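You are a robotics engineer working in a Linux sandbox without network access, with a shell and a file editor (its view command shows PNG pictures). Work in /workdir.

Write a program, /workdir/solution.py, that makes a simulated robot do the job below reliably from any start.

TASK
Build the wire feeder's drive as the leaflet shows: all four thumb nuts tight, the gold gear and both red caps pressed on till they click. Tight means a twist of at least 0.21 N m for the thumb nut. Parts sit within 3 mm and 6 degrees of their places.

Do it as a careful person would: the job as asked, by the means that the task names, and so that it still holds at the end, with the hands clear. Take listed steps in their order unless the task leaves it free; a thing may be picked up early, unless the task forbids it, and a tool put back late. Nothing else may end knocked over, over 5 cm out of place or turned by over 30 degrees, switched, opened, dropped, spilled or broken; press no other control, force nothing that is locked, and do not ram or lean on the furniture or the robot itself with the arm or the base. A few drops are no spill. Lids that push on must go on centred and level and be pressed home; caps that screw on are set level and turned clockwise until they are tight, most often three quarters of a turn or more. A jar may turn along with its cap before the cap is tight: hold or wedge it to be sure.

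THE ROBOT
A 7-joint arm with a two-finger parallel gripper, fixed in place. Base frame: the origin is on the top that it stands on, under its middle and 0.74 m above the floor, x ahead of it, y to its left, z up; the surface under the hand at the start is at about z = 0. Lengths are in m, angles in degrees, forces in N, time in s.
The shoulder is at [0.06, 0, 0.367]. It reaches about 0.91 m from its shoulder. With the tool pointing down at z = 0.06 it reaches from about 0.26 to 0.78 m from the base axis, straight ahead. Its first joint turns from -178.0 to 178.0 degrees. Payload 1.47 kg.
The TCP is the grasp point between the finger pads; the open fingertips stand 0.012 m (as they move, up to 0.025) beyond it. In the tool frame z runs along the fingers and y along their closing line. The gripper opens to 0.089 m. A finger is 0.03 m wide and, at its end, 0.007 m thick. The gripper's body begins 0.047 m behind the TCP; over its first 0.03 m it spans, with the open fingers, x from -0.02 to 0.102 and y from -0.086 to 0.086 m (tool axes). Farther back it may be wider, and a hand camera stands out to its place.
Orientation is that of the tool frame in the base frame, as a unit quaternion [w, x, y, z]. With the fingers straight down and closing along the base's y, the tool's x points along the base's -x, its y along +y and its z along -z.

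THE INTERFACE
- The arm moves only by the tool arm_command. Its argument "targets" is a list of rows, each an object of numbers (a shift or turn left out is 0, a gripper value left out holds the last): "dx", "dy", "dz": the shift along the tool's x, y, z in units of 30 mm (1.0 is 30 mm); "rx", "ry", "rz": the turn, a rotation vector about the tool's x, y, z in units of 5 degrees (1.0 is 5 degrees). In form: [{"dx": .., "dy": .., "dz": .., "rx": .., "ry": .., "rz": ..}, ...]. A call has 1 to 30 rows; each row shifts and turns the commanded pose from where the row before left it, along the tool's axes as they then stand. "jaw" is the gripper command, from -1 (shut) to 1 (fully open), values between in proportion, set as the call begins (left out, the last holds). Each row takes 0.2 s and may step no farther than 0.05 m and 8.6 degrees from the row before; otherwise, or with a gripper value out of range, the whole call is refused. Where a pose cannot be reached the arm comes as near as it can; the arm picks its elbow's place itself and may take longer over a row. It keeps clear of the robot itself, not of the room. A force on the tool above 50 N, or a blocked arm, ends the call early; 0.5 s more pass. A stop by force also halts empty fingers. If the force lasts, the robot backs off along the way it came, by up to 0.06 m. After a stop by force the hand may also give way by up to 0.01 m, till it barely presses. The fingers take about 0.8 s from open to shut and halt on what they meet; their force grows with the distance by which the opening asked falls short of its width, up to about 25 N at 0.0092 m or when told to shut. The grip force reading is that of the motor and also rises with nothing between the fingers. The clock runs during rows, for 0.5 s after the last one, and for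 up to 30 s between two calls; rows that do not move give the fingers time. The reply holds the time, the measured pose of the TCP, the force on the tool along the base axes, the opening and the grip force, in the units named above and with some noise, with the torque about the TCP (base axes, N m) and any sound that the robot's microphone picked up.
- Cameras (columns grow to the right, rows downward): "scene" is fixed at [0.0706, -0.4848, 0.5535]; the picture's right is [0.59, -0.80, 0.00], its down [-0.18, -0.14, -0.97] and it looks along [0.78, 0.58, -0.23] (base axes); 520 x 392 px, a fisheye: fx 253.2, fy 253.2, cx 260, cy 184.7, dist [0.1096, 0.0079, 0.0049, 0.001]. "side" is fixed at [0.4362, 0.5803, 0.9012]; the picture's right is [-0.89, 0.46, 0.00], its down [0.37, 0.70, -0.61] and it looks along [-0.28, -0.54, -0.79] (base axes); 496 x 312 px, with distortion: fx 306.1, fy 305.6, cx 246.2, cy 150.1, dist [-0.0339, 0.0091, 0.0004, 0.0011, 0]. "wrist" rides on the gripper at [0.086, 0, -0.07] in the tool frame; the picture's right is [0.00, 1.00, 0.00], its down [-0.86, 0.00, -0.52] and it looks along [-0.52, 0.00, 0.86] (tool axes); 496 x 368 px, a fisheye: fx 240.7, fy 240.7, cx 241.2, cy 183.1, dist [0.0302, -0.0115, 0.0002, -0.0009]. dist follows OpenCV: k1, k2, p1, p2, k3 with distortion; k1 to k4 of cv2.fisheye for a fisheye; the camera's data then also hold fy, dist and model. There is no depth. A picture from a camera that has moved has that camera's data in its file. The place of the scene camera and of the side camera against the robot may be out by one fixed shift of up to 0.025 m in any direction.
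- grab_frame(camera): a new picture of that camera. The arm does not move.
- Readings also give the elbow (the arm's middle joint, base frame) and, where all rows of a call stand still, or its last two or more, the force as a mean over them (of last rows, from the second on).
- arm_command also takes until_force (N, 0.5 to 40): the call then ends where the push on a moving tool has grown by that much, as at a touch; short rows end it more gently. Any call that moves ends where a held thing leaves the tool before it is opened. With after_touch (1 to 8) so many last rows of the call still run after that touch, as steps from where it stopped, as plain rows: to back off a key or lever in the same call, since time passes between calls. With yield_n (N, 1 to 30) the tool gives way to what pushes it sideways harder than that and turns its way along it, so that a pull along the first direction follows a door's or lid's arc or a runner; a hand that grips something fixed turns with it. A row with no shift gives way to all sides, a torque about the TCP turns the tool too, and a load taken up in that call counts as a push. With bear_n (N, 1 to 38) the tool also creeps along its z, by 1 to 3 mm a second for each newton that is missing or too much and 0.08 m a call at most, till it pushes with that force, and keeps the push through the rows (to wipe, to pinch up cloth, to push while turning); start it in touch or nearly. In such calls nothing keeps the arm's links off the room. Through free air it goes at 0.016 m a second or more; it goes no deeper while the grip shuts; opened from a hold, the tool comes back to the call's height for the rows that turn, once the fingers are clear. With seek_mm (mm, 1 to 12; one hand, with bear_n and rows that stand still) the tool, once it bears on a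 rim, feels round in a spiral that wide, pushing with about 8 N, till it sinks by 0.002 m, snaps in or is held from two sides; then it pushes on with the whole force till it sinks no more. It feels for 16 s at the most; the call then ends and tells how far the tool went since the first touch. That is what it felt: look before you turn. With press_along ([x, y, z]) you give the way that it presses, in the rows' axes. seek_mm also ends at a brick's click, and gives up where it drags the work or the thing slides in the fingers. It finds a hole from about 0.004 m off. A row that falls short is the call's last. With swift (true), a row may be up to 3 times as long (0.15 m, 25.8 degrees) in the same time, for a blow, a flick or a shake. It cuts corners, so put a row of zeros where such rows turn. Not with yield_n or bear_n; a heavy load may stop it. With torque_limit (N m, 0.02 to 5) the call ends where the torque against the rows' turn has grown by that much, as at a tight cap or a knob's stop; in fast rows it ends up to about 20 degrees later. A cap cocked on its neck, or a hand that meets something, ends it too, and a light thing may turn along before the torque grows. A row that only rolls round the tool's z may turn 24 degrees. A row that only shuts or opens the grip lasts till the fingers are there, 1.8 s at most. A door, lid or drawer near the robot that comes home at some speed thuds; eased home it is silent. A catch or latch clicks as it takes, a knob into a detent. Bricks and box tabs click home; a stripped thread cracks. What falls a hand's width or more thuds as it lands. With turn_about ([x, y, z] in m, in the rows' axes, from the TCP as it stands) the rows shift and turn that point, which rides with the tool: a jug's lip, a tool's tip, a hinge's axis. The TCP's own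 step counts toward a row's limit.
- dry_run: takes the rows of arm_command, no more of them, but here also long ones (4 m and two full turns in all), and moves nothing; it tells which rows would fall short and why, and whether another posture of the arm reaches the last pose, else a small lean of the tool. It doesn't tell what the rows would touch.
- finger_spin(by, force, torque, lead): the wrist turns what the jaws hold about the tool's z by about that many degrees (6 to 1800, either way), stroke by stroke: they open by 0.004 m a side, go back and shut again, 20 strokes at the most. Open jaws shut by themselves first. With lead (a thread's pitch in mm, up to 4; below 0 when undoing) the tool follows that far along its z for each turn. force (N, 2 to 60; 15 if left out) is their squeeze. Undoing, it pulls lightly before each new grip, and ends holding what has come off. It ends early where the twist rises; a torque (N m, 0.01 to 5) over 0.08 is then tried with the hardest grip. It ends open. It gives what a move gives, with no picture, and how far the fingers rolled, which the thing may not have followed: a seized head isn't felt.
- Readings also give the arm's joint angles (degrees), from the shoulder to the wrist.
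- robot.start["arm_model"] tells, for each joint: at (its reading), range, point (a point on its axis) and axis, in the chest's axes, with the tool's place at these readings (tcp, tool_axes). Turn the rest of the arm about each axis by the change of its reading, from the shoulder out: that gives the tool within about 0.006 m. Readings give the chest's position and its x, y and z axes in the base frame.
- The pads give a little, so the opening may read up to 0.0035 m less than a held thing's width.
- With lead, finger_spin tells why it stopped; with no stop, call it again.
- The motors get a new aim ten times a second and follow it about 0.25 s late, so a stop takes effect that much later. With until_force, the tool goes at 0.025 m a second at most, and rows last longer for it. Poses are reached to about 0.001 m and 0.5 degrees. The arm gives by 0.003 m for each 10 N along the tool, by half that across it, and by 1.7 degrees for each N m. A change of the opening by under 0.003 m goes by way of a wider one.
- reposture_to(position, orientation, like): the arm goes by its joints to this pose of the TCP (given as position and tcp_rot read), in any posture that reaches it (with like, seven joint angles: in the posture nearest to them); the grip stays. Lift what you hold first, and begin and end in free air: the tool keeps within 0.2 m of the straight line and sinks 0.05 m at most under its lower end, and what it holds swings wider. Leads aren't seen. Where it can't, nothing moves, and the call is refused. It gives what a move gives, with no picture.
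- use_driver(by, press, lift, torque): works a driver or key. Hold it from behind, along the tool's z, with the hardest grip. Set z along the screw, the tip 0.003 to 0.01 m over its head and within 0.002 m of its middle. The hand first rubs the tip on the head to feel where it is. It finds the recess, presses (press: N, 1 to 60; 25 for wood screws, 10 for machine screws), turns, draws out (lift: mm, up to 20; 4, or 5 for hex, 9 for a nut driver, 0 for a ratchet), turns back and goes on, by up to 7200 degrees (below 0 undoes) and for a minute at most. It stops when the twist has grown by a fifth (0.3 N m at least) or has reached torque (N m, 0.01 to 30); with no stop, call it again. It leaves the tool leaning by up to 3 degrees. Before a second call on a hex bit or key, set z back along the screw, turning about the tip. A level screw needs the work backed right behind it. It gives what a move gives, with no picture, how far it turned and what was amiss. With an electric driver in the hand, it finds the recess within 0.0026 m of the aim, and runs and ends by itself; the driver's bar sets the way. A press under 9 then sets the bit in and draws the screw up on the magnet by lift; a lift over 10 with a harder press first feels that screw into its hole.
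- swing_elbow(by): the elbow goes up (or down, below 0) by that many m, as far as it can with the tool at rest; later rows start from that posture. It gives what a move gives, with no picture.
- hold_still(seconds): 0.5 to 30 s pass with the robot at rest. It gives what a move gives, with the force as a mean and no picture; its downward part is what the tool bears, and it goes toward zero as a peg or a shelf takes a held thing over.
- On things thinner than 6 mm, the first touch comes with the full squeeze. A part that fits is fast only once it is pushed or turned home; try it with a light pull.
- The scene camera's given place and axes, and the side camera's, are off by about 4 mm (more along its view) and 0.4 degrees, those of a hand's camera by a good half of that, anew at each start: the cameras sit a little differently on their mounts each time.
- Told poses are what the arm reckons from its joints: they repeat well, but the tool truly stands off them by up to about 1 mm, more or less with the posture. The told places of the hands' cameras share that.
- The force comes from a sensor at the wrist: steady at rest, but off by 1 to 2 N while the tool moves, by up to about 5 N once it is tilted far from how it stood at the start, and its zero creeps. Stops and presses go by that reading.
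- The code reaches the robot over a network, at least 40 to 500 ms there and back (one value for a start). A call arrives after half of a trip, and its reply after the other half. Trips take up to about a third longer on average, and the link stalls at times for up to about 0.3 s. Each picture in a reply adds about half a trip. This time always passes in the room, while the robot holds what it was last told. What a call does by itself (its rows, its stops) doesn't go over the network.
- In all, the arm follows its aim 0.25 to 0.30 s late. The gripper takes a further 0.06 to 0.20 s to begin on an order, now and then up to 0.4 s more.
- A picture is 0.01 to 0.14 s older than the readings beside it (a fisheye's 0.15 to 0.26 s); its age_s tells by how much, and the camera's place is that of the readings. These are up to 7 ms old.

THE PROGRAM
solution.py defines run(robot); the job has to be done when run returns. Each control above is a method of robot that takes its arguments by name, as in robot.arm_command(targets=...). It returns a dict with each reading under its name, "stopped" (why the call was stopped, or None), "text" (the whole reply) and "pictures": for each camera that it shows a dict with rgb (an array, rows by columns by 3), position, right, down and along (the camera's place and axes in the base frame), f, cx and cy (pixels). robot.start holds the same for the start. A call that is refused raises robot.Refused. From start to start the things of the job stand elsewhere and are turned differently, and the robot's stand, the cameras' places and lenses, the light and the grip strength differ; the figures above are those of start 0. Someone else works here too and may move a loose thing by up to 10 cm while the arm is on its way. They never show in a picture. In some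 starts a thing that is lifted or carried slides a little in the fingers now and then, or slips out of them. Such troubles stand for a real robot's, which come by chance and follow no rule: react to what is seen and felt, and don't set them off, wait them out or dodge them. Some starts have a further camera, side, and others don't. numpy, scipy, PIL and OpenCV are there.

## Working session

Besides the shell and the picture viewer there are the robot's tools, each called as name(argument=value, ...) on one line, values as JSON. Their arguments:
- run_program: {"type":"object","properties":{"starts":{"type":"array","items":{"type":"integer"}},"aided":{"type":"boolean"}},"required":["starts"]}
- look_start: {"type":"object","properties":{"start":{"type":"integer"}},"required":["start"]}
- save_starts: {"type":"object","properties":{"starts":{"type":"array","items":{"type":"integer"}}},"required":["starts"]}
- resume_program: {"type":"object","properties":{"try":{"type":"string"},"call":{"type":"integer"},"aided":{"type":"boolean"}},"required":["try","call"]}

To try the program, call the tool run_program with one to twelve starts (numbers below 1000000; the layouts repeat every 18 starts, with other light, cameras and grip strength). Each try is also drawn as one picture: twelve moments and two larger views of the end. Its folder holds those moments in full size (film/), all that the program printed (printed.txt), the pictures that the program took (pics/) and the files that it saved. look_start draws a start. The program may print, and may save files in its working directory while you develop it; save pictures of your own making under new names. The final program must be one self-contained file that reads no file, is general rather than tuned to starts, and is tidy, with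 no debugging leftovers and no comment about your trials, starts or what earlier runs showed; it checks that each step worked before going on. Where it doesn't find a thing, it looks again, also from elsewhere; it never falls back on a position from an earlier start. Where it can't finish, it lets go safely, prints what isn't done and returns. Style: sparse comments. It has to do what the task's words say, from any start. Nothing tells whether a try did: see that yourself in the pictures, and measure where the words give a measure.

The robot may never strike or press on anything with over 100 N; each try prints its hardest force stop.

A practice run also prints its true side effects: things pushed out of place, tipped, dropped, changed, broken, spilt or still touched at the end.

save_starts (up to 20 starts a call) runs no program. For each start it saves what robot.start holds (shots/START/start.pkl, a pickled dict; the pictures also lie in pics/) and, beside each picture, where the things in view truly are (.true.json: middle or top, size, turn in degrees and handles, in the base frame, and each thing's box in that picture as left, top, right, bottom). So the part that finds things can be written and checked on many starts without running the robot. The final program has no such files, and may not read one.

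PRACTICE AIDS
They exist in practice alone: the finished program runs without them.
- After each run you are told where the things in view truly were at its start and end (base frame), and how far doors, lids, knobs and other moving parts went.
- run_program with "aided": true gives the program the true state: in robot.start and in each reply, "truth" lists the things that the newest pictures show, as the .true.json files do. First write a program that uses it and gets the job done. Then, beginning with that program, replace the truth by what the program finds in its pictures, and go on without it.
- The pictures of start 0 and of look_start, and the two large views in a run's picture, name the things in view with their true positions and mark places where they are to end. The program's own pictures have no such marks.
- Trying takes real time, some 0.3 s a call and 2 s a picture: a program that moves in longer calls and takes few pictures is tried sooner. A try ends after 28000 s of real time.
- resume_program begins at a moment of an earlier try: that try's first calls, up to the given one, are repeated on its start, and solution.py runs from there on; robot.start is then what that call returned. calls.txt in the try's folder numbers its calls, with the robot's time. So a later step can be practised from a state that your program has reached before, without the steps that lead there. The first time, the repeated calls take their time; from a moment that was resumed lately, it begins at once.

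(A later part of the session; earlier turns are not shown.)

```bash
cd /workdir; cat src/i_job.py
```

```text
# ---------------------------------------------------------------- the job

HOVER, SEATED, PINS = 14, 3.5, 11
THREAD, PITCH, TIGHT, TIGHTENING = 7, 1.25, 0.23, 0.29
LOOKALIKES = ("black", "steel", "white")


class Job:
    def __init__(self, robot):
        self.arm, self.troubles = Arm(robot), (Trouble, robot.Refused)
        self.bench, self.loose, self.built, self.doubts = None, [], [], []
        self.fallen, self.leads, self.misses, self.fumbles = set(), [], [], []
        self.twist = 0

    # ---- looking

    def survey(self, distance):
        arm = self.arm
        arm.move(raised(arm.aim, 410), OPEN)
        bearing = azimuth(arm.pose[:3, 3])
        arm.swing(track([bearing, -5, 0, 115, 0, 70, 0], [polar(bearing, distance, 410)])[-1])
        views = []
        for index, bearing in enumerate(np.linspace(88, -88, 9) * (1 if bearing > 0 else -1)):
            arm.go(polar(bearing, distance, 410, tilt=0 if index % 2 else -28))
            views.append(arm.look())
        bench = Bench(views)
        if bench.plate_support < 0.3:
            raise Trouble("the drive's plate wasn't found")
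        arm.obstacles = STAND + bench.tall
        arm.ground = box(-999, 999, -999, 999, -99, 40) + box(-115, 115, -82, 126, -99, 45).at(bench.plate)
        self.calibrate(bench, views)
        self.bench = bench
        self.loose = find_parts([self.sight(view) for view in views], bench, SHOULDER, 900)

    def calibrate(self, bench, views):
        """Fits the camera's mount and the plate together, from pictures with the hand turned."""
        def model(x, view):
            return inv(view.told @ shift(*x[:3]) @ turn(*x[3:6])) @ bench.plate @ shift(*x[6:8]) @ turn(z=x[8])

        middle, close = bench.plate[:3, 3], []
        for twist in (0, 100, -100):
            pose = polar(azimuth(middle), max(radius(middle), NEAR), 135, twist)
            if self.arm.route([pose], OPEN):
                self.arm.go(pose)
                close.append(self.arm.look())
        x, support = fit(views + close, PLATE, model, (3, 3, 3, 0.3, 0.3, 0.3, 9, 9, 3), (12, 8, 5, 3, 2, 2), STAND)
        if support < 0.5:
            raise Trouble("the pictures of the plate don't agree")
        bench.plate = bench.plate @ shift(*x[6:8]) @ turn(z=x[8])
        self.arm.mount = shift(*x[:3]) @ turn(*x[3:6])
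        for view in views:
            view.mount = self.arm.mount

    @property
    def standing(self):
        return self.bench.fixed + union(thing.shape for thing in self.built)

    def sight(self, view):
        return Sight(view, self.bench.tint, self.standing.grown(2))

    def look(self, centre, reach):
        """Takes a picture and renews what is known of the loose parts near the centre."""
        sight = self.sight(self.arm.look())
        found = find_parts([sight], self.bench, centre, reach, self.fallen, self.loose)
        self.loose = found + [thing for thing in self.loose
                              if (norm(thing.middle[:2] - centre[:2]) > reach - 25 or sight.seen(thing.rim) < 0.9)
                              and all(norm(thing.middle - other.middle) > 22 for other in found)]
        return found

    def look_from(self, poses, point):
        """Looks at a point from the first of the poses that the hand can get to."""
        for pose in poses:
            if room([pose], OPEN, self.arm.obstacles + self.arm.ground) > 12 and self.arm.reaches(pose):
                if self.arm.route([pose], OPEN):
                    self.arm.go(pose, OPEN)
                    return self.look(point, 190)
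        return []

    def look_over(self, point, axis=np.zeros(3)):
        """Looks at a point from above, and as squarely to the axis as can be."""
        distance = radius(point)
        reach, tilt = np.clip(distance + 10, NEAR, 600), -30 * ramp(distance, 480, 700)
        poses = [polar(azimuth(point), reach, height, self.twist + twist, tilt=tilt)
                 for height in (190, 280, 370) for twist in (0, -70, 70)]
        poses.sort(key=lambda pose: pose[2, 3] + max(40, abs((apply(pose, CAMERA) - point) @ axis)))
        return self.look_from(poses, point)

    def tell_top(self, guide):
        """Makes out which end of the toppled middle guide is its top."""
        point = guide.middle
        self.look_from([tool_pose(point + (0, 0, height), heading(guide.pose) + yaw, 15) @ shift(25)
                        for height in (75, 120) for yaw in (0, 180, 35, -35, 145, -145)], point)
        views = [self.arm.look() for _ in range(8)]
        for thing in self.loose:
            if thing.kind is MIDDLE and norm(thing.middle - point) < 20:
                thing.lead = 0.1
                if hole_height(views, thing.pose) < MIDDLE.middle[2]:
                    thing.pose = thing.pose @ shift(*2 * MIDDLE.middle) @ DOWN

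    def search(self, kind):
        """The loose parts of a kind, likeliest first; where none is known, it looks for one."""
        def doubt(thing):
            return (max(0, SURE - thing.score) + norm(thing.middle - self.bench.plate[:3, 3]) / 1e4
                    + 0.1 * sum(norm(thing.middle - miss) < 15 for miss in self.misses))

        def known(limit):
            return sorted((thing for thing in self.loose if thing.kind is kind and doubt(thing) < limit), key=doubt)

        while self.leads:
            self.look_over(self.leads.pop())
        colours = LOOKALIKES if kind.colour in LOOKALIKES else (kind.colour,)
        points = [thing.middle for thing in sorted(self.loose, key=lambda thing: thing.score)
                  if thing.kind.colour in colours]
        rings = [polar(bearing * way, distance, 0)[:3, 3]
                 for distance, way in ((280, 1), (480, -1), (700, 1)) for bearing in range(-110, 111, 22)]
        for point in points + [point for point in rings if self.bench.margin([point])[0] > 0]:
            if known(0.26):
                break
            self.fallen.add(kind)
            self.look_over(point)
        else:
            self.misses = []
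        if not known(9):
            raise Trouble(f"no {kind.name} was found")
        return known(9)

    # ---- picking up and setting down

    def effort(self, tool):
        return (abs(wrap(unpolar(tool)[3] - 40 * self.arm.side - self.twist)) / 100
                + 6 * sum(close_to(tool, fumble, 12, 12) for fumble in self.fumbles))

    def seats(self, goal):
        """For each way of holding the part, the grip that has the most room on the plate."""
        kind, seats = goal.kind, []
        around = self.standing.near(goal.middle, 80)
        for held in holds(kind):
            options = []
            for pose in spun(goal):
                tool, gap = pose @ inv(held), kind.width + RELEASE
                if room([tool, shift(z=80) @ tool], gap, self.arm.obstacles) > 10:
                    cost = self.effort(tool) - 5 * min(room([tool], gap, around), 2)
                    options.append(Grip(tool, held, kind.width, cost, pose))
            seats += islice((grip for grip in sorted(options) if self.arm.reaches(grip.tool)
                             and self.arm.route([grip.before, grip.tool], kind.width)), 1)
        return seats

    def surroundings(self, thing):
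        others = self.standing + union(other.shape for other in self.loose if other is not thing)
        return (others.near(thing.middle, 150) + self.arm.obstacles.grown(6)).near(thing.middle, 300)

    def best_grip(self, thing, seats):
        arm, others = self.arm, self.surroundings(thing)
        for grips in (fitting_grips(thing, seats), regrips(thing)):
            queue, routes = sorted(replace(grip, cost=grip.cost + self.effort(grip.tool)) for grip in grips), 0
            while queue and routes < 8:
                grip = heappop(queue)
                if grip.opening:
                    if room(line(grip.before, grip.tool, 5), grip.opening, thing.shape) > 0.5:
                        routes += 1
                        if arm.route([grip.before, grip.tool], grip.opening):
                            return grip
                elif (free := room([grip.tool], grip.width + NARROW, others)) > 1 and arm.reaches(grip.tool):
                    way = [grip.tool @ shift(z=-APPROACH / 2)] + [shift(z=z) @ grip.before for z in (0, 30, 60)]
                    if (free := min(free, room(way, grip.width + NARROW, others), WIDE - NARROW)) > 1:
                        heappush(queue, replace(grip, cost=grip.cost + 8 / free - 1, opening=grip.width + NARROW + free))
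        return None

    def drag(self, thing):
        """Slides a part toward the open, with the shut fingers on top of it."""
        arm, others, rim = self.arm, self.surroundings(thing), thing.rim

        def freedom(way):
            clear = [others.distance(rim + share * way).min() for share in np.linspace(0, 1, 7)]
            return 5 * min(clear[1:] + [clear[0] + 1]) + min(clear[-1], self.bench.margin([thing.middle + way])[0] - 40)

        way = max((apply(turn(z=angle), (50, 0, 0)) for angle in range(0, 360, 15)), key=freedom)
        sky, below = thing.middle + (0, 0, 999), Grid(thing.middle - (0, 0, 30), 30, 6).points.reshape(-1, 3)
        depths = thing.shape.depths(sky, below).min(0)
        tops = (sky + (below - sky) * depths[:, None])[depths < 1] + (0, 0, 2)
        tools = [(norm(top[:2] - thing.middle[:2]) + abs(tilt), tool_pose(top, yaw, tilt) @ shift(-0.75 * tilt, 0, -tip(0)))
                 for top, yaw, tilt in product(tops, range(0, 360, 30), (0, -20, 20))]
        strokes = ([shift(z=APPROACH) @ tool, tool, shift(*way / 2) @ tool, shift(*way) @ tool]
                   for _, tool in sorted(tools, key=lambda option: option[0] + 5 * self.effort(option[1]))
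                   if room([tool], 0, thing.shape) > 0.5)
        for poses in islice((poses for poses in strokes if room(poses, 0, others) > 3 and arm.reaches(poses[1])), 12):
            if arm.route(poses, 0):
                arm.go(poses[0], 0, then=poses[1:])
                arm.feel(shift(z=-6) @ poses[1], 3)
                arm.follow([arm.aim] * 4 + line(arm.aim, shift(*way) @ arm.aim, 3), bear_n=4)
                self.leads, self.fallen = [thing.middle + way], self.fallen | {thing.kind}
                arm.move(shift(z=APPROACH) @ arm.aim)
                return

    def approach(self, kind, seats):
        """Brings the open hand before a part of the kind; returns the part, as seen from there, and its grip."""
        arm = self.arm
        thing = self.search(kind)[0]
        if thing.score < SURE or kind.shape is GUIDE and thing.lead < 0.08:
            self.look_over(thing.middle, thing.pose[:3, 0])
        if kind is MIDDLE and lean(thing.pose) > 10:
            self.tell_top(thing)
        things = self.search(kind)
        thing, grip = next(((thing, grip) for thing in things if (grip := self.best_grip(thing, seats))),
                           (things[0], None))
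        self.leads = [thing.middle]
        for looks in range(3):
            if not grip:
                self.drag(self.search(kind)[0])
                raise Trouble(f"the {kind.name} can't be gripped where it lies")
            if close_to(arm.aim, grip.before, 15, 15) and track(arm.joints, [grip.before, grip.tool]):
                arm.move(grip.before, grip.opening)
            else:
                arm.go(grip.before, grip.opening, then=[grip.tool])
            eye = apply(arm.pose, CAMERA)
            hidden = (gripper(arm.gap).at(arm.pose) + self.standing).grown(3).hides(eye, thing.rim).mean()
            if looks and norm(thing.middle - self.leads[0]) < 7 or eye[2] < 110 or hidden > 0.4:
                return thing, grip
            self.leads = [thing.middle]
            thing = next((other for other in self.look(thing.middle, 100)
                          if other.kind is kind and norm(other.middle - thing.middle) < 30), None)
            if not thing:
                break
            grip = self.best_grip(thing, seats)
        self.misses += self.leads
        raise Trouble(f"the {kind.name} isn't where it was")

    def take(self, kind, grip):
        """Moves in and shuts the fingers; backs out if they don't find the part's width."""
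        arm = self.arm
        arm.feel(grip.tool)
        if close_to(arm.pose, grip.tool, 3, 3):
            arm.grip(0)
            if abs(arm.gap - grip.width) < (5 if grip.seat is None else 2.5):
                across, _, along = (inv(arm.pose) @ grip.tool)[:3, 3]
                arm.load, arm.width = Thing(kind, shift(across, 0, along) @ grip.held), grip.width
                return True
            arm.grip(max(arm.gap + NARROW, grip.opening))
        self.fumbles.append(grip.tool)
        arm.move(arm.pose @ shift(z=-APPROACH))
        return False

    def fetch(self, kind, seats):
        thing, grip = self.approach(kind, seats)
        if not self.take(kind, grip):
            thing.lead = -0.08
            self.misses.append(thing.middle)
            raise Trouble(f"the fingers didn't get the {kind.name}")
        self.loose.remove(thing)
        self.leads = []
        return grip

    def reclaim(self, kind, seat):
        """Feels on the seat for a part that was lost over it."""
        if not any(lead[2] > PLATE_HEIGHT and norm(lead[:2] - seat.tool[:2, 3]) < 40 for lead in self.leads):
            return False
        grip = replace(seat, opening=seat.width + RELEASE)
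        self.arm.go(grip.before, grip.opening, then=[grip.tool])
        return self.take(kind, grip)

    def lift_off(self):
        """Pulls the held part gently off its seat; tells whether it came."""
        return not self.arm.feel(shift(z=self.arm.load.kind.travel + HOVER) @ self.arm.aim, 15)

    def set_down(self):
        """Stands the held part on a free piece of the bench, or lays it there with its top toward the robot."""
        arm, load, spots = self.arm, self.arm.load, self.bench.spots
        others = self.standing.grown(8) + union(thing.shape for thing in self.loose)
        free = np.minimum(others.distance(spots + (0, 0, 10)), self.bench.margin(spots) - 50)
        costs = (norm(spots - arm.pose[:3, 3]) + 20 * np.maximum(0, 75 - free)
                 + 20 * np.maximum(0, np.abs(norm(spots[:, :2] - SHOULDER[:2]) - 480) - 110))
        _, tilt = landing(load.kind, load.pose)
        points = np.vstack([hand_points(round(arm.gap)), load.corners])
        twists = sorted(range(-150, 181, 30),
                        key=lambda twist: abs(twist) + 200 * (tool_pose((0, 0, 0), twist, tilt) @ load.pose)[0, 2])
        for spot, twist in product(spots[np.argsort(costs)[:200:5]], twists):
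            tool = tool_pose(spot, azimuth(spot) + twist, tilt) @ shift(*-load.middle)
            tool = shift(z=-apply(tool, points)[:, 2].min()) @ tool
            way = [shift(z=25) @ tool, tool, tool @ shift(z=-APPROACH)]
            if room(way, arm.width + RELEASE, others) > 8 and arm.reaches(tool) and arm.route(way, arm.gap):
                arm.go(way[0], then=way[1:])
                arm.feel(shift(z=-8) @ tool, 4)
                self.fallen.add(load.kind)
                self.leads.append(spot)
                self.let_go()
                return
        raise Trouble("there is no room on the bench")

    def let_go(self):
        """Opens and draws back, slowly at first, as the hand strays in long rows."""
        arm = self.arm
        arm.load = None
        arm.grip(arm.width + RELEASE)
        arm.follow([arm.aim @ shift(z=-back) for back in (*range(4, 29, 4), APPROACH)])

    # ---- fitting

    def line_up(self, seat):
        """Holds the part over its seat, looks, and returns the tool's pose that would seat it."""
        arm, load, plate = self.arm, self.arm.load, self.bench.plate
        goal = seat @ inv(load.pose)
        arm.go(shift(z=load.kind.travel + HOVER) @ goal, then=[goal])
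        view = arm.look()
        across, along = find_load(Sight(view, self.bench.tint, Shape()), load)
        load.pose = shift(across, 0, along) @ load.pose
        if abs(along) > 3 or abs(across) > 3:
            raise Trouble(f"the {load.kind.name} slid in the fingers")
        screen = union(thing.shape for thing in self.built) + load.shape.at(view.tool)
        x, support = fit([view], PLATE, lambda x, _: inv(view.pose) @ shift(*x[:3]) @ plate @ turn(z=x[3]),
                         (2, 2, 2, 0.5), (5, 3, 2), screen.grown(1) + STAND)
        if support > 0.5:
            seat = shift(*x[:3]) @ plate @ turn(z=x[3]) @ inv(plate) @ seat
        return seat @ inv(load.pose)

    def lower(self, goal):
        """Lowers the part till it touches; tells how far over its seat that is."""
        arm = self.arm
        over = shift(z=arm.load.kind.travel + HOVER - 4) @ goal
        arm.follow([over] + line(over, shift(z=-5) @ goal, 10), until_force=5)
        return self.height(goal)

    def height(self, goal):
        return self.arm.pose[2, 3] - goal[2, 3]

    def insert(self, goal, rest=0.0):
        """Feels the part in till it rests that far over its seat."""
        arm, kind = self.arm, self.arm.load.kind
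        self.lower(goal)
        for width in (3, 2, 4):
            if self.height(goal) < rest + SEATED:
                break
            if kind is ARM and self.height(goal) < PINS + 2:
                arm.follow([arm.aim @ turn(z=4 * np.sin(i * np.pi / 8)) for i in range(17)], bear_n=6)
            else:
                arm.press(10, seek_mm=width if self.height(goal) > kind.travel - 5 else 2)
            if self.height(goal) > rest + SEATED:
                arm.follow([shift(z=2) @ arm.pose] + line(arm.pose, shift(z=-5 - self.height(goal)) @ arm.pose, 10),
                           until_force=5)
        return abs(self.height(goal) - rest) < SEATED

    def snap(self, goal):
        arm, kind = self.arm, self.arm.load.kind
        arm.clicked = False
        if self.lower(goal) > kind.travel - 5:
            arm.press(10, seek_mm=3)
        for force in (12, 18, 24):
            if not arm.clicked and self.height(goal) < kind.travel - 2:
                arm.press(force, 6)
        return arm.clicked

    def screw(self, goal):
        arm, width = self.arm, NUT.width
        back = arm.roll_room(-1)
        arm.roll(back, 0)
        goal = goal @ arm.load.pose @ turn(z=-back) @ inv(arm.load.pose)
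        if not self.insert(goal, THREAD):
            return False
        arm.roll(arm.roll_room(1), 0, sink=1, torque_limit=0.12)
        arm.load, height = None, THREAD
        for _ in range(30):
            arm.roll(arm.roll_room(-1), width + RELEASE, sink=self.height(goal) - max(height, 0) - 3.5)
            angle = arm.roll_room(1)
            arm.roll(angle, width - 6, sink=PITCH * angle / 360, torque_limit=0.1)
            height -= PITCH * angle / 360
            if arm.gap < width - 4:
                self.miss(NUT)
                raise Trouble("the thumb nut came off its stud")
            if arm.stopped and self.tighten():
                return height < SEATED
        return False

    def tighten(self):
        arm = self.arm
        arm.roll(max(arm.roll_room(-1), -90), NUT.width + RELEASE)
        slack = arm.twist
        arm.grip(0)
        arm.roll(min(arm.roll_room(1), 100), 0, step=4, torque_limit=TIGHTENING)
        return bool(arm.stopped) or abs(arm.twist - slack) > TIGHT

    def install(self, goal):
        arm, kind = self.arm, goal.kind
        seats = self.seats(goal)
        if not seats:
            raise Trouble(f"the {kind.name}'s place is out of reach")
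        reclaimed = self.reclaim(kind, seats[0])
        grip = seats[0] if reclaimed else self.fetch(kind, seats)
        if grip.seat is None:
            arm.move(shift(z=10) @ grip.before)
            self.set_down()
            return False
        tool = grip.tool if reclaimed and not self.lift_off() else self.line_up(grip.seat)
        if not {NUT: self.screw, DRIVE_GEAR: self.snap, CAP: self.snap}.get(kind, self.insert)(tool):
            if arm.load and self.lift_off():
                self.fumbles.append(grip.seat @ inv(grip.held))
                raise Trouble(f"the {kind.name} didn't go home")
            self.doubts.append(kind)
        self.built.append(goal)
        self.let_go()
        return True

    def miss(self, kind):
        self.arm.load = None
        self.fallen.add(kind)
        self.leads.append(self.arm.pose[:3, 3])

    def recover(self):
        """Frees the hand after a step that went wrong."""
        arm = self.arm
        if arm.load and arm.gap > arm.width - 5:
            try:
                self.set_down()
            except self.troubles as trouble:
                print(f"Setting it down failed: {trouble}.")
        if arm.load and arm.gap < arm.width - 5:
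            self.miss(arm.load.kind)

    def persist(self, task, tries):
        for attempt in range(tries):
            self.twist = (0, 50, -50)[attempt % 3]
            try:
                if not self.arm.load and task(attempt):
                    return True
            except self.troubles as trouble:
                print(f"Trying again: {trouble}.")
            self.recover()
        return False

    def build(self):
        if self.persist(lambda attempt: self.survey(400 + 40 * attempt) or True, 3):
            for kind, place in STEPS:
                if not self.persist(lambda _: self.install(Thing(kind, self.bench.plate @ place)), 15):
                    break
        self.persist(lambda _: self.arm.move(raised(self.arm.aim, 200)) or True, 2)
        undone = self.doubts + [kind for kind, _ in STEPS[len(self.built):]]
        print(f"Not home: {', '.join(kind.name for kind in undone)}." if undone else "The drive is built.")


def run(robot):
    Job(robot).build()
```

```bash
cd /workdir; cat src/f_find.py src/b_parts.py
```

```text
# ---------------------------------------------------------------- finding parts

PLAUSIBLE, SURE = 0.36, 0.58


class Sight:
    """A view sorted into the colours of the parts."""

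    def __init__(self, view, tint, screen):
        self.view, self.screen = view, screen
        self.mask = view.unblocked(screen)
        difference = against_bench(view, tint, self.mask)
        warm, green, self.light = np.moveaxis(difference, 2, 0).copy()
        self.unlike = unlike_bench(difference)
        self.contrast = np.exp(self.light / 2)[..., None] * np.dstack([warm, 2 * green, 1 - np.exp(-self.light / 2)])
        self.layers = {"yellow": ramp(green, 0.03, 0.09) * ramp(warm - green, 0.2, 0.32),
                       "green": ramp(green, 0.06, 0.18) * ramp(warm - green, 0.15, 0.05),
                       "red": ramp(-green, 0.1, 0.22) * ramp(warm, 0.3, 0.5),
                       "blue": ramp(-warm, 0.15, 0.35)}
        coloured = cv2.dilate(np.maximum.reduce(list(self.layers.values())), disc(1))
        grey = np.maximum(self.unlike, ramp(-self.light, 0.7, 1.1)) * (1 - coloured)
        self.layers["black"] = grey * ramp(self.light, 0.2, 0.05)
        metal, creamy = grey * (0.4 + 0.6 * ramp(self.light, -0.4, -0.1)), ramp(blur(green, 1.5), -0.014, 0.002)
        self.layers["steel"] = metal * (1 - 0.4 * creamy)
        self.layers["white"] = metal * (0.6 + 0.4 * creamy)

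    def pixel_size(self, point):
        return norm(point - self.view.eye) / self.view.focal[0]

    def seen(self, points):
        return sample(self.mask, self.view.project(points)).mean()

    def worth(self, point):
        steepness = self.view.eye[2] / norm(point - self.view.eye)
        return self.seen(Grid(point, 25, 5).points) ** 3 * steepness / self.pixel_size(point)


class Patch:
    """A sight round a point, laid flat, on which poses are rated at many shifts at once."""

    def __init__(self, sight, grid, colour):
        self.eye, self.grid = sight.view.eye, grid
        pixels = sight.view.project(grid.points)
        mask = sample(sight.mask, pixels)
        own = sample(sight.layers[colour], pixels)
        self.inside = mask * (2 * own - 1)
        self.outside = mask * (1 - own - np.maximum(own, sample(sight.unlike, pixels)))
        self.mask, self.light, self.contrast = mask, sample(sight.light, pixels), sample(sight.contrast, pixels)
        self.softness = np.hypot(1.1 * sight.pixel_size(grid.points[grid.count, grid.count]) / grid.cell, 0.5)
        down, right = np.gradient(blur(sample(sight.view.log, pixels), 0.8), axis=(0, 1))
        slopes = np.array([norm(right * np.sin(a) - down * np.cos(a)) for a in np.arange(8) * np.pi / 8])
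        slopes = np.maximum(slopes - 0.5 * np.roll(slopes, 4, 0), 0)
        self.edges = (mask * slopes / (slopes + 0.06) + 0.3 * (1 - mask)).astype(np.float32)

    def rate(self, shape, pose, reach):
        """How well the colour and the edges agree, for each shift of up to reach cells."""
        def gather(image, *index):
            windows = np.lib.stride_tricks.sliding_window_view(image, (2 * reach + 1,) * 2, (-2, -1))
            rows, columns = (np.clip(i - reach, 0, windows.shape[-3] - 1) for i in index[-2:])
            return windows[(*index[:-2], rows, columns)].sum(0) / max(len(rows), 1)

        def spread_over(area):
            rows, columns = np.nonzero(area)
            chosen = (np.arange(min(120, len(rows))) * 0.618034 % 1 * len(rows)).astype(int)
            return rows[chosen], columns[chosen]

        eye = apply(inv(pose), self.eye)
        body, hole = np.zeros((2, *self.inside.shape), np.uint8)
        for (own, half, _), corners in zip(shape.solids, shape.corners):
            hull = cv2.convexHull(np.int32(16 * self.grid.cells(apply(pose, corners), self.eye)))
            is_hole = half[2] == 0 and not shape.core.hides(eye, [own[:3, 3]])[0]
            cv2.fillConvexPoly(hole if is_hole else body, hull, 1, shift=4)
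        inside = spread_over(cv2.erode(body, disc(1)) > hole)
        ring = spread_over(cv2.dilate(body, disc(1 + 4 / self.grid.cell)) > body)
        colour = gather(self.inside, *inside) + gather(self.outside, *ring)
        if hole.any():
            colour -= 0.5 * ramp(gather(self.light, *inside) - gather(self.light, *spread_over(hole)), 0.1, -0.1)

        edges = shape.edges(4, eye)
        edges = edges[~shape.core.hides(eye, edges[:, :3])]
        cells = self.grid.cells(apply(pose, edges[:, :3]), self.eye)
        along = self.grid.cells(apply(pose, edges[:, :3] + edges[:, 3:]), self.eye) - cells
        bins = np.rint(atan(along[:, 1], along[:, 0]) / 22.5).astype(int) % 8
        return colour / 2, gather(self.edges, bins, *np.rint(cells.T[::-1]).astype(int))

    def explain(self, kind, pose):
        """The share of the contrast in and round its silhouette that the part accounts for."""
        cells = self.grid.cells(apply(pose, kind.corners), self.eye)[:, ::-1]
        window = tuple(slice(max(0, int(low) - 6), max(9, int(high) + 8)) for low, high in zip(cells.min(0), cells.max(0)))
        points = self.grid.points[window]
        layers = kind.shape.at(pose).paint(self.eye, points.reshape(-1, 3)).reshape(-1, *points.shape[:2])
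        layers[-1] *= kind is ARM
        used = cv2.dilate(layers[0], disc(6 / self.grid.cell)) * self.mask[window] > 0.99
        if used.sum() < 40:
            return 0.0
        shadow = blur(layers[0], 4 / self.grid.cell) * (1 - layers[0])
        mix = np.array([blur(layer, self.softness)[used] for layer in (*layers, shadow, 1 - layers[0])]).T
        seen = blur(self.contrast[window], 0.5)[used]
        rest = seen - mix @ np.linalg.solve(mix.T @ mix + 0.5 * np.eye(len(mix.T)), mix.T @ seen)
        return 1 - np.sqrt((rest.var(0).sum() + 3e-4) / (seen.var(0).sum() + 3e-4))


def identify(sights, point, kinds, fallen=(), known=(), floor=0.0):
    """The part, of those kinds, that best explains the pictures near a point."""
    sights = sorted(sights, key=lambda sight: -sight.worth(point))[:3]
    sights = [sight for sight in sights if sight.worth(point) >= 0.4 * sights[0].worth(point)]
    pixel = sights[0].pixel_size(point)
    grid = Grid(point, 85, np.clip(0.7 * pixel, 1.2, 2))
    reach = int(20 / grid.cell)
    patches = {colour: [Patch(sight, grid, colour) for sight in sights] for colour in {kind.colour for kind in kinds}}

    def rating(kind, pose, cells):
        return np.mean([patch.rate(kind.shape, pose, cells) for patch in patches[kind.colour]], 0)

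    def belief(guess):
        return (guess.score - 0.04 * pixel * (lean(guess.pose) > 10)
                + max((thing.lead for thing in known if thing.matches(guess)), default=0))

    guesses = []
    for kind in kinds:
        for rest in ((0, 0, 0), *(kind.tipped if kind in fallen else ())):
            best = {}
            for yaw in range(0, 360 if any(rest) and rest != ON_HEAD else kind.period or 1, 6 if kind is ARM else 12):
                pose = shift(*point[:2], floor) @ turn(z=yaw) @ kind.resting(turn(*rest))
                _, score, _, cell = cv2.minMaxLoc(rating(kind, pose, reach).sum(0))
                if score > best.get(yaw // 90, Thing(kind, pose, -9)).score:
                    best[yaw // 90] = Thing(kind, shift(*(np.array(cell) - reach) * grid.cell) @ pose, score)
            guesses += best.values()
    guesses.sort(key=lambda guess: 0.2 * (lean(guess.pose) > 10) - guess.score)
    guesses = [guess for guess in guesses[:12] if guess.score > guesses[0].score - 0.35]
    screen = sights[0].screen.near(point, 150)
    for guess in guesses:
        guess.pose, _ = fit_flat([s.view for s in sights], guess.kind.shape, guess.pose, (3, 2, 2), screen)
        explained = np.mean([patch.explain(guess.kind, guess.pose) for patch in patches[guess.kind.colour]])
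        guess.score = rating(guess.kind, guess.pose, 0).ravel() @ (0.27, 0.2) + 0.53 * explained
    best = max(guesses, key=belief)
    rival = max((belief(guess) for guess in guesses if not best.matches(guess)), default=0)
    return replace(best, lead=min(belief(best) - rival, 0.1) / max(1, pixel) ** 2)


def find_parts(sights, bench, centre, reach, fallen=(), known=()):
    """The parts on the bench within reach of the centre."""
    grid = Grid((*centre[:2], 14), reach + 40, 4)
    colours = list(sights[0].layers)
    layers, _ = grid.blend([s.view for s in sights], [np.dstack(list(s.layers.values())) for s in sights],
                           [s.mask for s in sights])
    wanted = (bench.margin(grid.points) > 12) & (norm(grid.points[..., :2] - centre[:2]) < reach)
    seeds = []
    for family in (["red"], ["green"], ["blue"], ["yellow"], ["black", "steel", "white"]):
        strength = blur(layers[..., [colours.index(colour) for colour in family]].max(2), 2)
        peaks = wanted & (strength > 0.3) & (strength >= cv2.dilate(strength, disc(4)))
        seeds += [(family, point) for point in grid.points[peaks][np.argsort(-strength[peaks])[:40]]]
    found = []
    for family, point in seeds:
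        eye = max(sights, key=lambda sight: sight.worth(point)).view.eye
        if union(thing.shape for thing in found if thing.score > SURE).grown(2).hides(eye, [2 * point - eye])[0]:
            continue
        thing = identify(sights, point, [kind for kind in KINDS if kind.colour in family], fallen, known)
        rivals = [other for other in found if other.shape.distance([thing.middle])[0] < 4]
        if (thing.score > max([PLAUSIBLE] + [other.score for other in rivals])
                and max(sight.seen(thing.rim) for sight in sights) > 0.6):
            found = [other for other in found if other not in rivals] + [thing]
    return found


def find_load(sight, load):
    """How far a held part sits from where it should, across the fingers and along them."""
    view, kind = sight.view, load.kind
    patch = Patch(sight, Grid(apply(view.tool, load.middle), 85, 1.0), kind.colour)

    def fitted(start, spread):
        def slid(x):
            return view.tool @ shift(x[0], 0, start + x[1]) @ load.pose

        x, support = fit([view], kind.shape, lambda x, _: inv(view.pose) @ slid(x), spread, (4, 2, 2))
        return np.sum(patch.rate(kind.shape, slid(x), 0)) + support, x[0], start + x[1]

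    slides = [fitted(start, (0.7, 2)) for start in (-6, 4, 8, 12, 16)]
    return max([fitted(0, (2, 0.3))] + [(score - 0.15, x, z) for score, x, z in slides if abs(z) > 3])[1:]


def hole_height(views, pose):
    """How far over its foot the middle guide shows its wire hole, a faint warm dot."""
    side = np.sign(apply(inv(pose), views[0].eye)[0])
    y, z = np.meshgrid(np.arange(-5, 5.1, 0.25), np.arange(3, 36.6, 0.25))
    points = apply(pose, np.dstack([np.full(y.shape, 10 * side), y, z]))
    face = sum(sample(np.float32(view.rgb @ (1, 0, -0.5)), view.project(points)) for view in views)
    dots = (blur(face, 3) - blur(face, 7)) * (np.abs(y) < 1.3) * (np.abs(np.abs(z - z.mean()) - 10) < 2.5)
    return z.flat[dots.argmax()]


# ---------------------------------------------------------------- the kit

@dataclass(eq=False)
class Kind:
    """A kind of part. Its origin is the foot of its bore or body, and it is gripped along its y."""
    name: str
    colour: str
    shape: Shape
    width: float
    tips: float             # height of the fingertips over the foot, when gripped
    travel: float           # how far it sinks from the first touch to its seat
    period: int = 0         # the turn after which it looks the same, 0 if round
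    tipped: tuple = ()      # rotation vectors of the other ways in which it can lie
    offset: float = 0.0     # where along its x it is gripped

    @cached_property
    def corners(self):
        return np.vstack(self.shape.corners)

    @cached_property
    def middle(self):
        return (self.corners.min(0) + self.corners.max(0)) / 2

    def resting(self, rotation):
        """The pose with that rotation which touches z = 0 and has its middle over the origin."""
        x, y, _ = apply(rotation, self.middle)
        return shift(-x, -y, -apply(rotation, self.corners)[:, 2].min()) @ rotation


@dataclass(eq=False)
class Thing:
    kind: Kind
    pose: np.ndarray
    score: float = 1.0
    lead: float = 0.0       # by how much the pictures so far favour it over other readings

    @property
    def shape(self):
        return self.kind.shape.at(self.pose)

    @property
    def middle(self):
        return apply(self.pose, self.kind.middle)

    @property
    def corners(self):
        return apply(self.pose, self.kind.corners)

    @property
    def rim(self):
        return apply(self.pose, self.kind.shape.edges(8)[:, :3])

    def matches(self, other):
        return (self.kind is other.kind and self.pose[:3, 2] @ other.pose[:3, 2] > 0.95
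                and self.shape.distance(other.corners).max() < 7)


GUIDE = box(-12, 12, -7, 7, 0, 39.5) + (rod(4.4, 12, 18) + rod(3, 18, 24)).at(shift(z=32) @ turn(y=90))
ON_SIDE, OTHER_SIDE, ON_BACK, ON_NOSE, ON_HEAD = (90, 0, 0), (-90, 0, 0), (0, -90, 0), (0, 68, 0), (180, 0, 0)
OUTLET = Kind("outlet guide", "yellow", GUIDE, 14, 22, 8, 360, (ON_SIDE, OTHER_SIDE, ON_BACK, ON_NOSE))
INLET = Kind("inlet guide", "blue", GUIDE, 14, 22, 8, 360, (ON_SIDE, OTHER_SIDE, ON_BACK, ON_NOSE))
MIDDLE = Kind("middle guide", "black", box(-10, 10, -7, 7, 0, 39.5), 14, 22, 8, 180, (ON_SIDE, ON_BACK))
DRIVE_GEAR = Kind("drive gear", "yellow", rod(19.7, 0, 12) + rod(9.9, 12, 24) + bore(5.4, 0, 24),
                  20, 14, 20, 0, ((120, 0, 0), ON_SIDE, ON_HEAD))
ROLL_GEAR = Kind("roll gear", "white", rod(19.7, 0, 12) + rod(16, 12, 16) + rod(11, 16, 28) + bore(5.3, 0, 28),
                 22, 18, 42, 0, ((119, 0, 0), ON_SIDE, ON_HEAD))
ARM = Kind("pressure arm", "green", box(-11, 63, -10, 10, 0, 16) + rod(5, 16, 38, 54) + bore(5.4, 0, 16),
           20, 4, 30, 360, (ON_SIDE, OTHER_SIDE, (0, -160, 0)), offset=4)
GROOVED_ROLL = Kind("grooved roll", "steel", rod(19.5, 0, 12) + bore(11.3, 0, 12), 39, 2.5, 26, 0, (ON_SIDE,))
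NUT = Kind("thumb nut", "yellow", rod(14.2, 4.5, 17) + rod(8.5, 0, 4.5) + bore(4.3, 0, 17),
           29, 3.5, 14, 0, ((38, 0, 0), ON_SIDE, ON_HEAD))
PRESSURE_ROLL = Kind("pressure roll", "black", rod(19.5, 0, 12) + bore(5.4, 0, 12),
                     39, 2.5, 22, 0, (ON_SIDE,), offset=6)
CAP = Kind("red cap", "red", rod(8.8, 0, 13.2) + rod(7.2, 13.2, 15.4) + rod(5, 0, 0),
           18, 3.5, 10, 0, (ON_SIDE, ON_HEAD))
KINDS = (OUTLET, INLET, MIDDLE, DRIVE_GEAR, ROLL_GEAR, ARM, GROOVED_ROLL, NUT, PRESSURE_ROLL, CAP)

# The plate's origin is the top of its middle pocket; x runs with the wire, y toward the motor.
PLATE_HEIGHT = 46
POCKETS = union(box(x - half, x + half, -7.5, 7.5, 0, 0) for x, half in ((-78, 12.5), (0, 10.5), (78, 12.5)))
STUDS = rod(5, 0, 20, 0, -41.3) + union(
    rod(5, 0, 28, 34 * s, -20) + rod(4, 28, 42, 34 * s, -20) + rod(5, 0, 16, 84 * s, 40) + rod(4, 16, 30, 84 * s, 40)
    + rod(3, 0, 11, 48.3 * s, 40.5) + rod(3, 0, 11, 58.3 * s, 15.25) for s in (-1, 1))
PLATE = box(-104.8, 104.8, -71.7, 61.7, 0, 0) + POCKETS + STUDS
HOUSING = (box(-105, 105, -72, 62, -12, 0) + box(-92, 92, -60, 50, -PLATE_HEIGHT, -12)
           + box(-114, 114, -12, 12, -PLATE_HEIGHT, 8 - PLATE_HEIGHT)
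           + rod(21, 50, 126).at(shift(z=-24) @ turn(x=-90)))
LEAFLET = box(-212, 212, 0, 2, 0, 308).at(turn(x=-28))
LEAFLET_PROP = box(-212, 212, 60, 280, 0, 110)

STEPS = (
    [(OUTLET, shift(78, 0, -8) @ turn(z=180)), (MIDDLE, shift(0, 0, -8)), (INLET, shift(-78, 0, -8)),
     (DRIVE_GEAR, shift(0, -41.3, 0))]
    + [(ROLL_GEAR, shift(34 * s, -20, 0)) for s in (-1, 1)]
    + [(ARM, shift(84 * s, 40, 0) @ turn(z=atan(-20, -50 * s))) for s in (-1, 1)]
    + [(GROOVED_ROLL, shift(34 * s, -20, 16)) for s in (-1, 1)]
    + [(NUT, shift(34 * s, -20, 28)) for s in (-1, 1)]
    + [(NUT, shift(84 * s, 40, 16)) for s in (-1, 1)]
    + [(PRESSURE_ROLL, shift(34 * s, 20, 16)) for s in (-1, 1)]
    + [(CAP, shift(34 * s, 20, 28)) for s in (-1, 1)])
```

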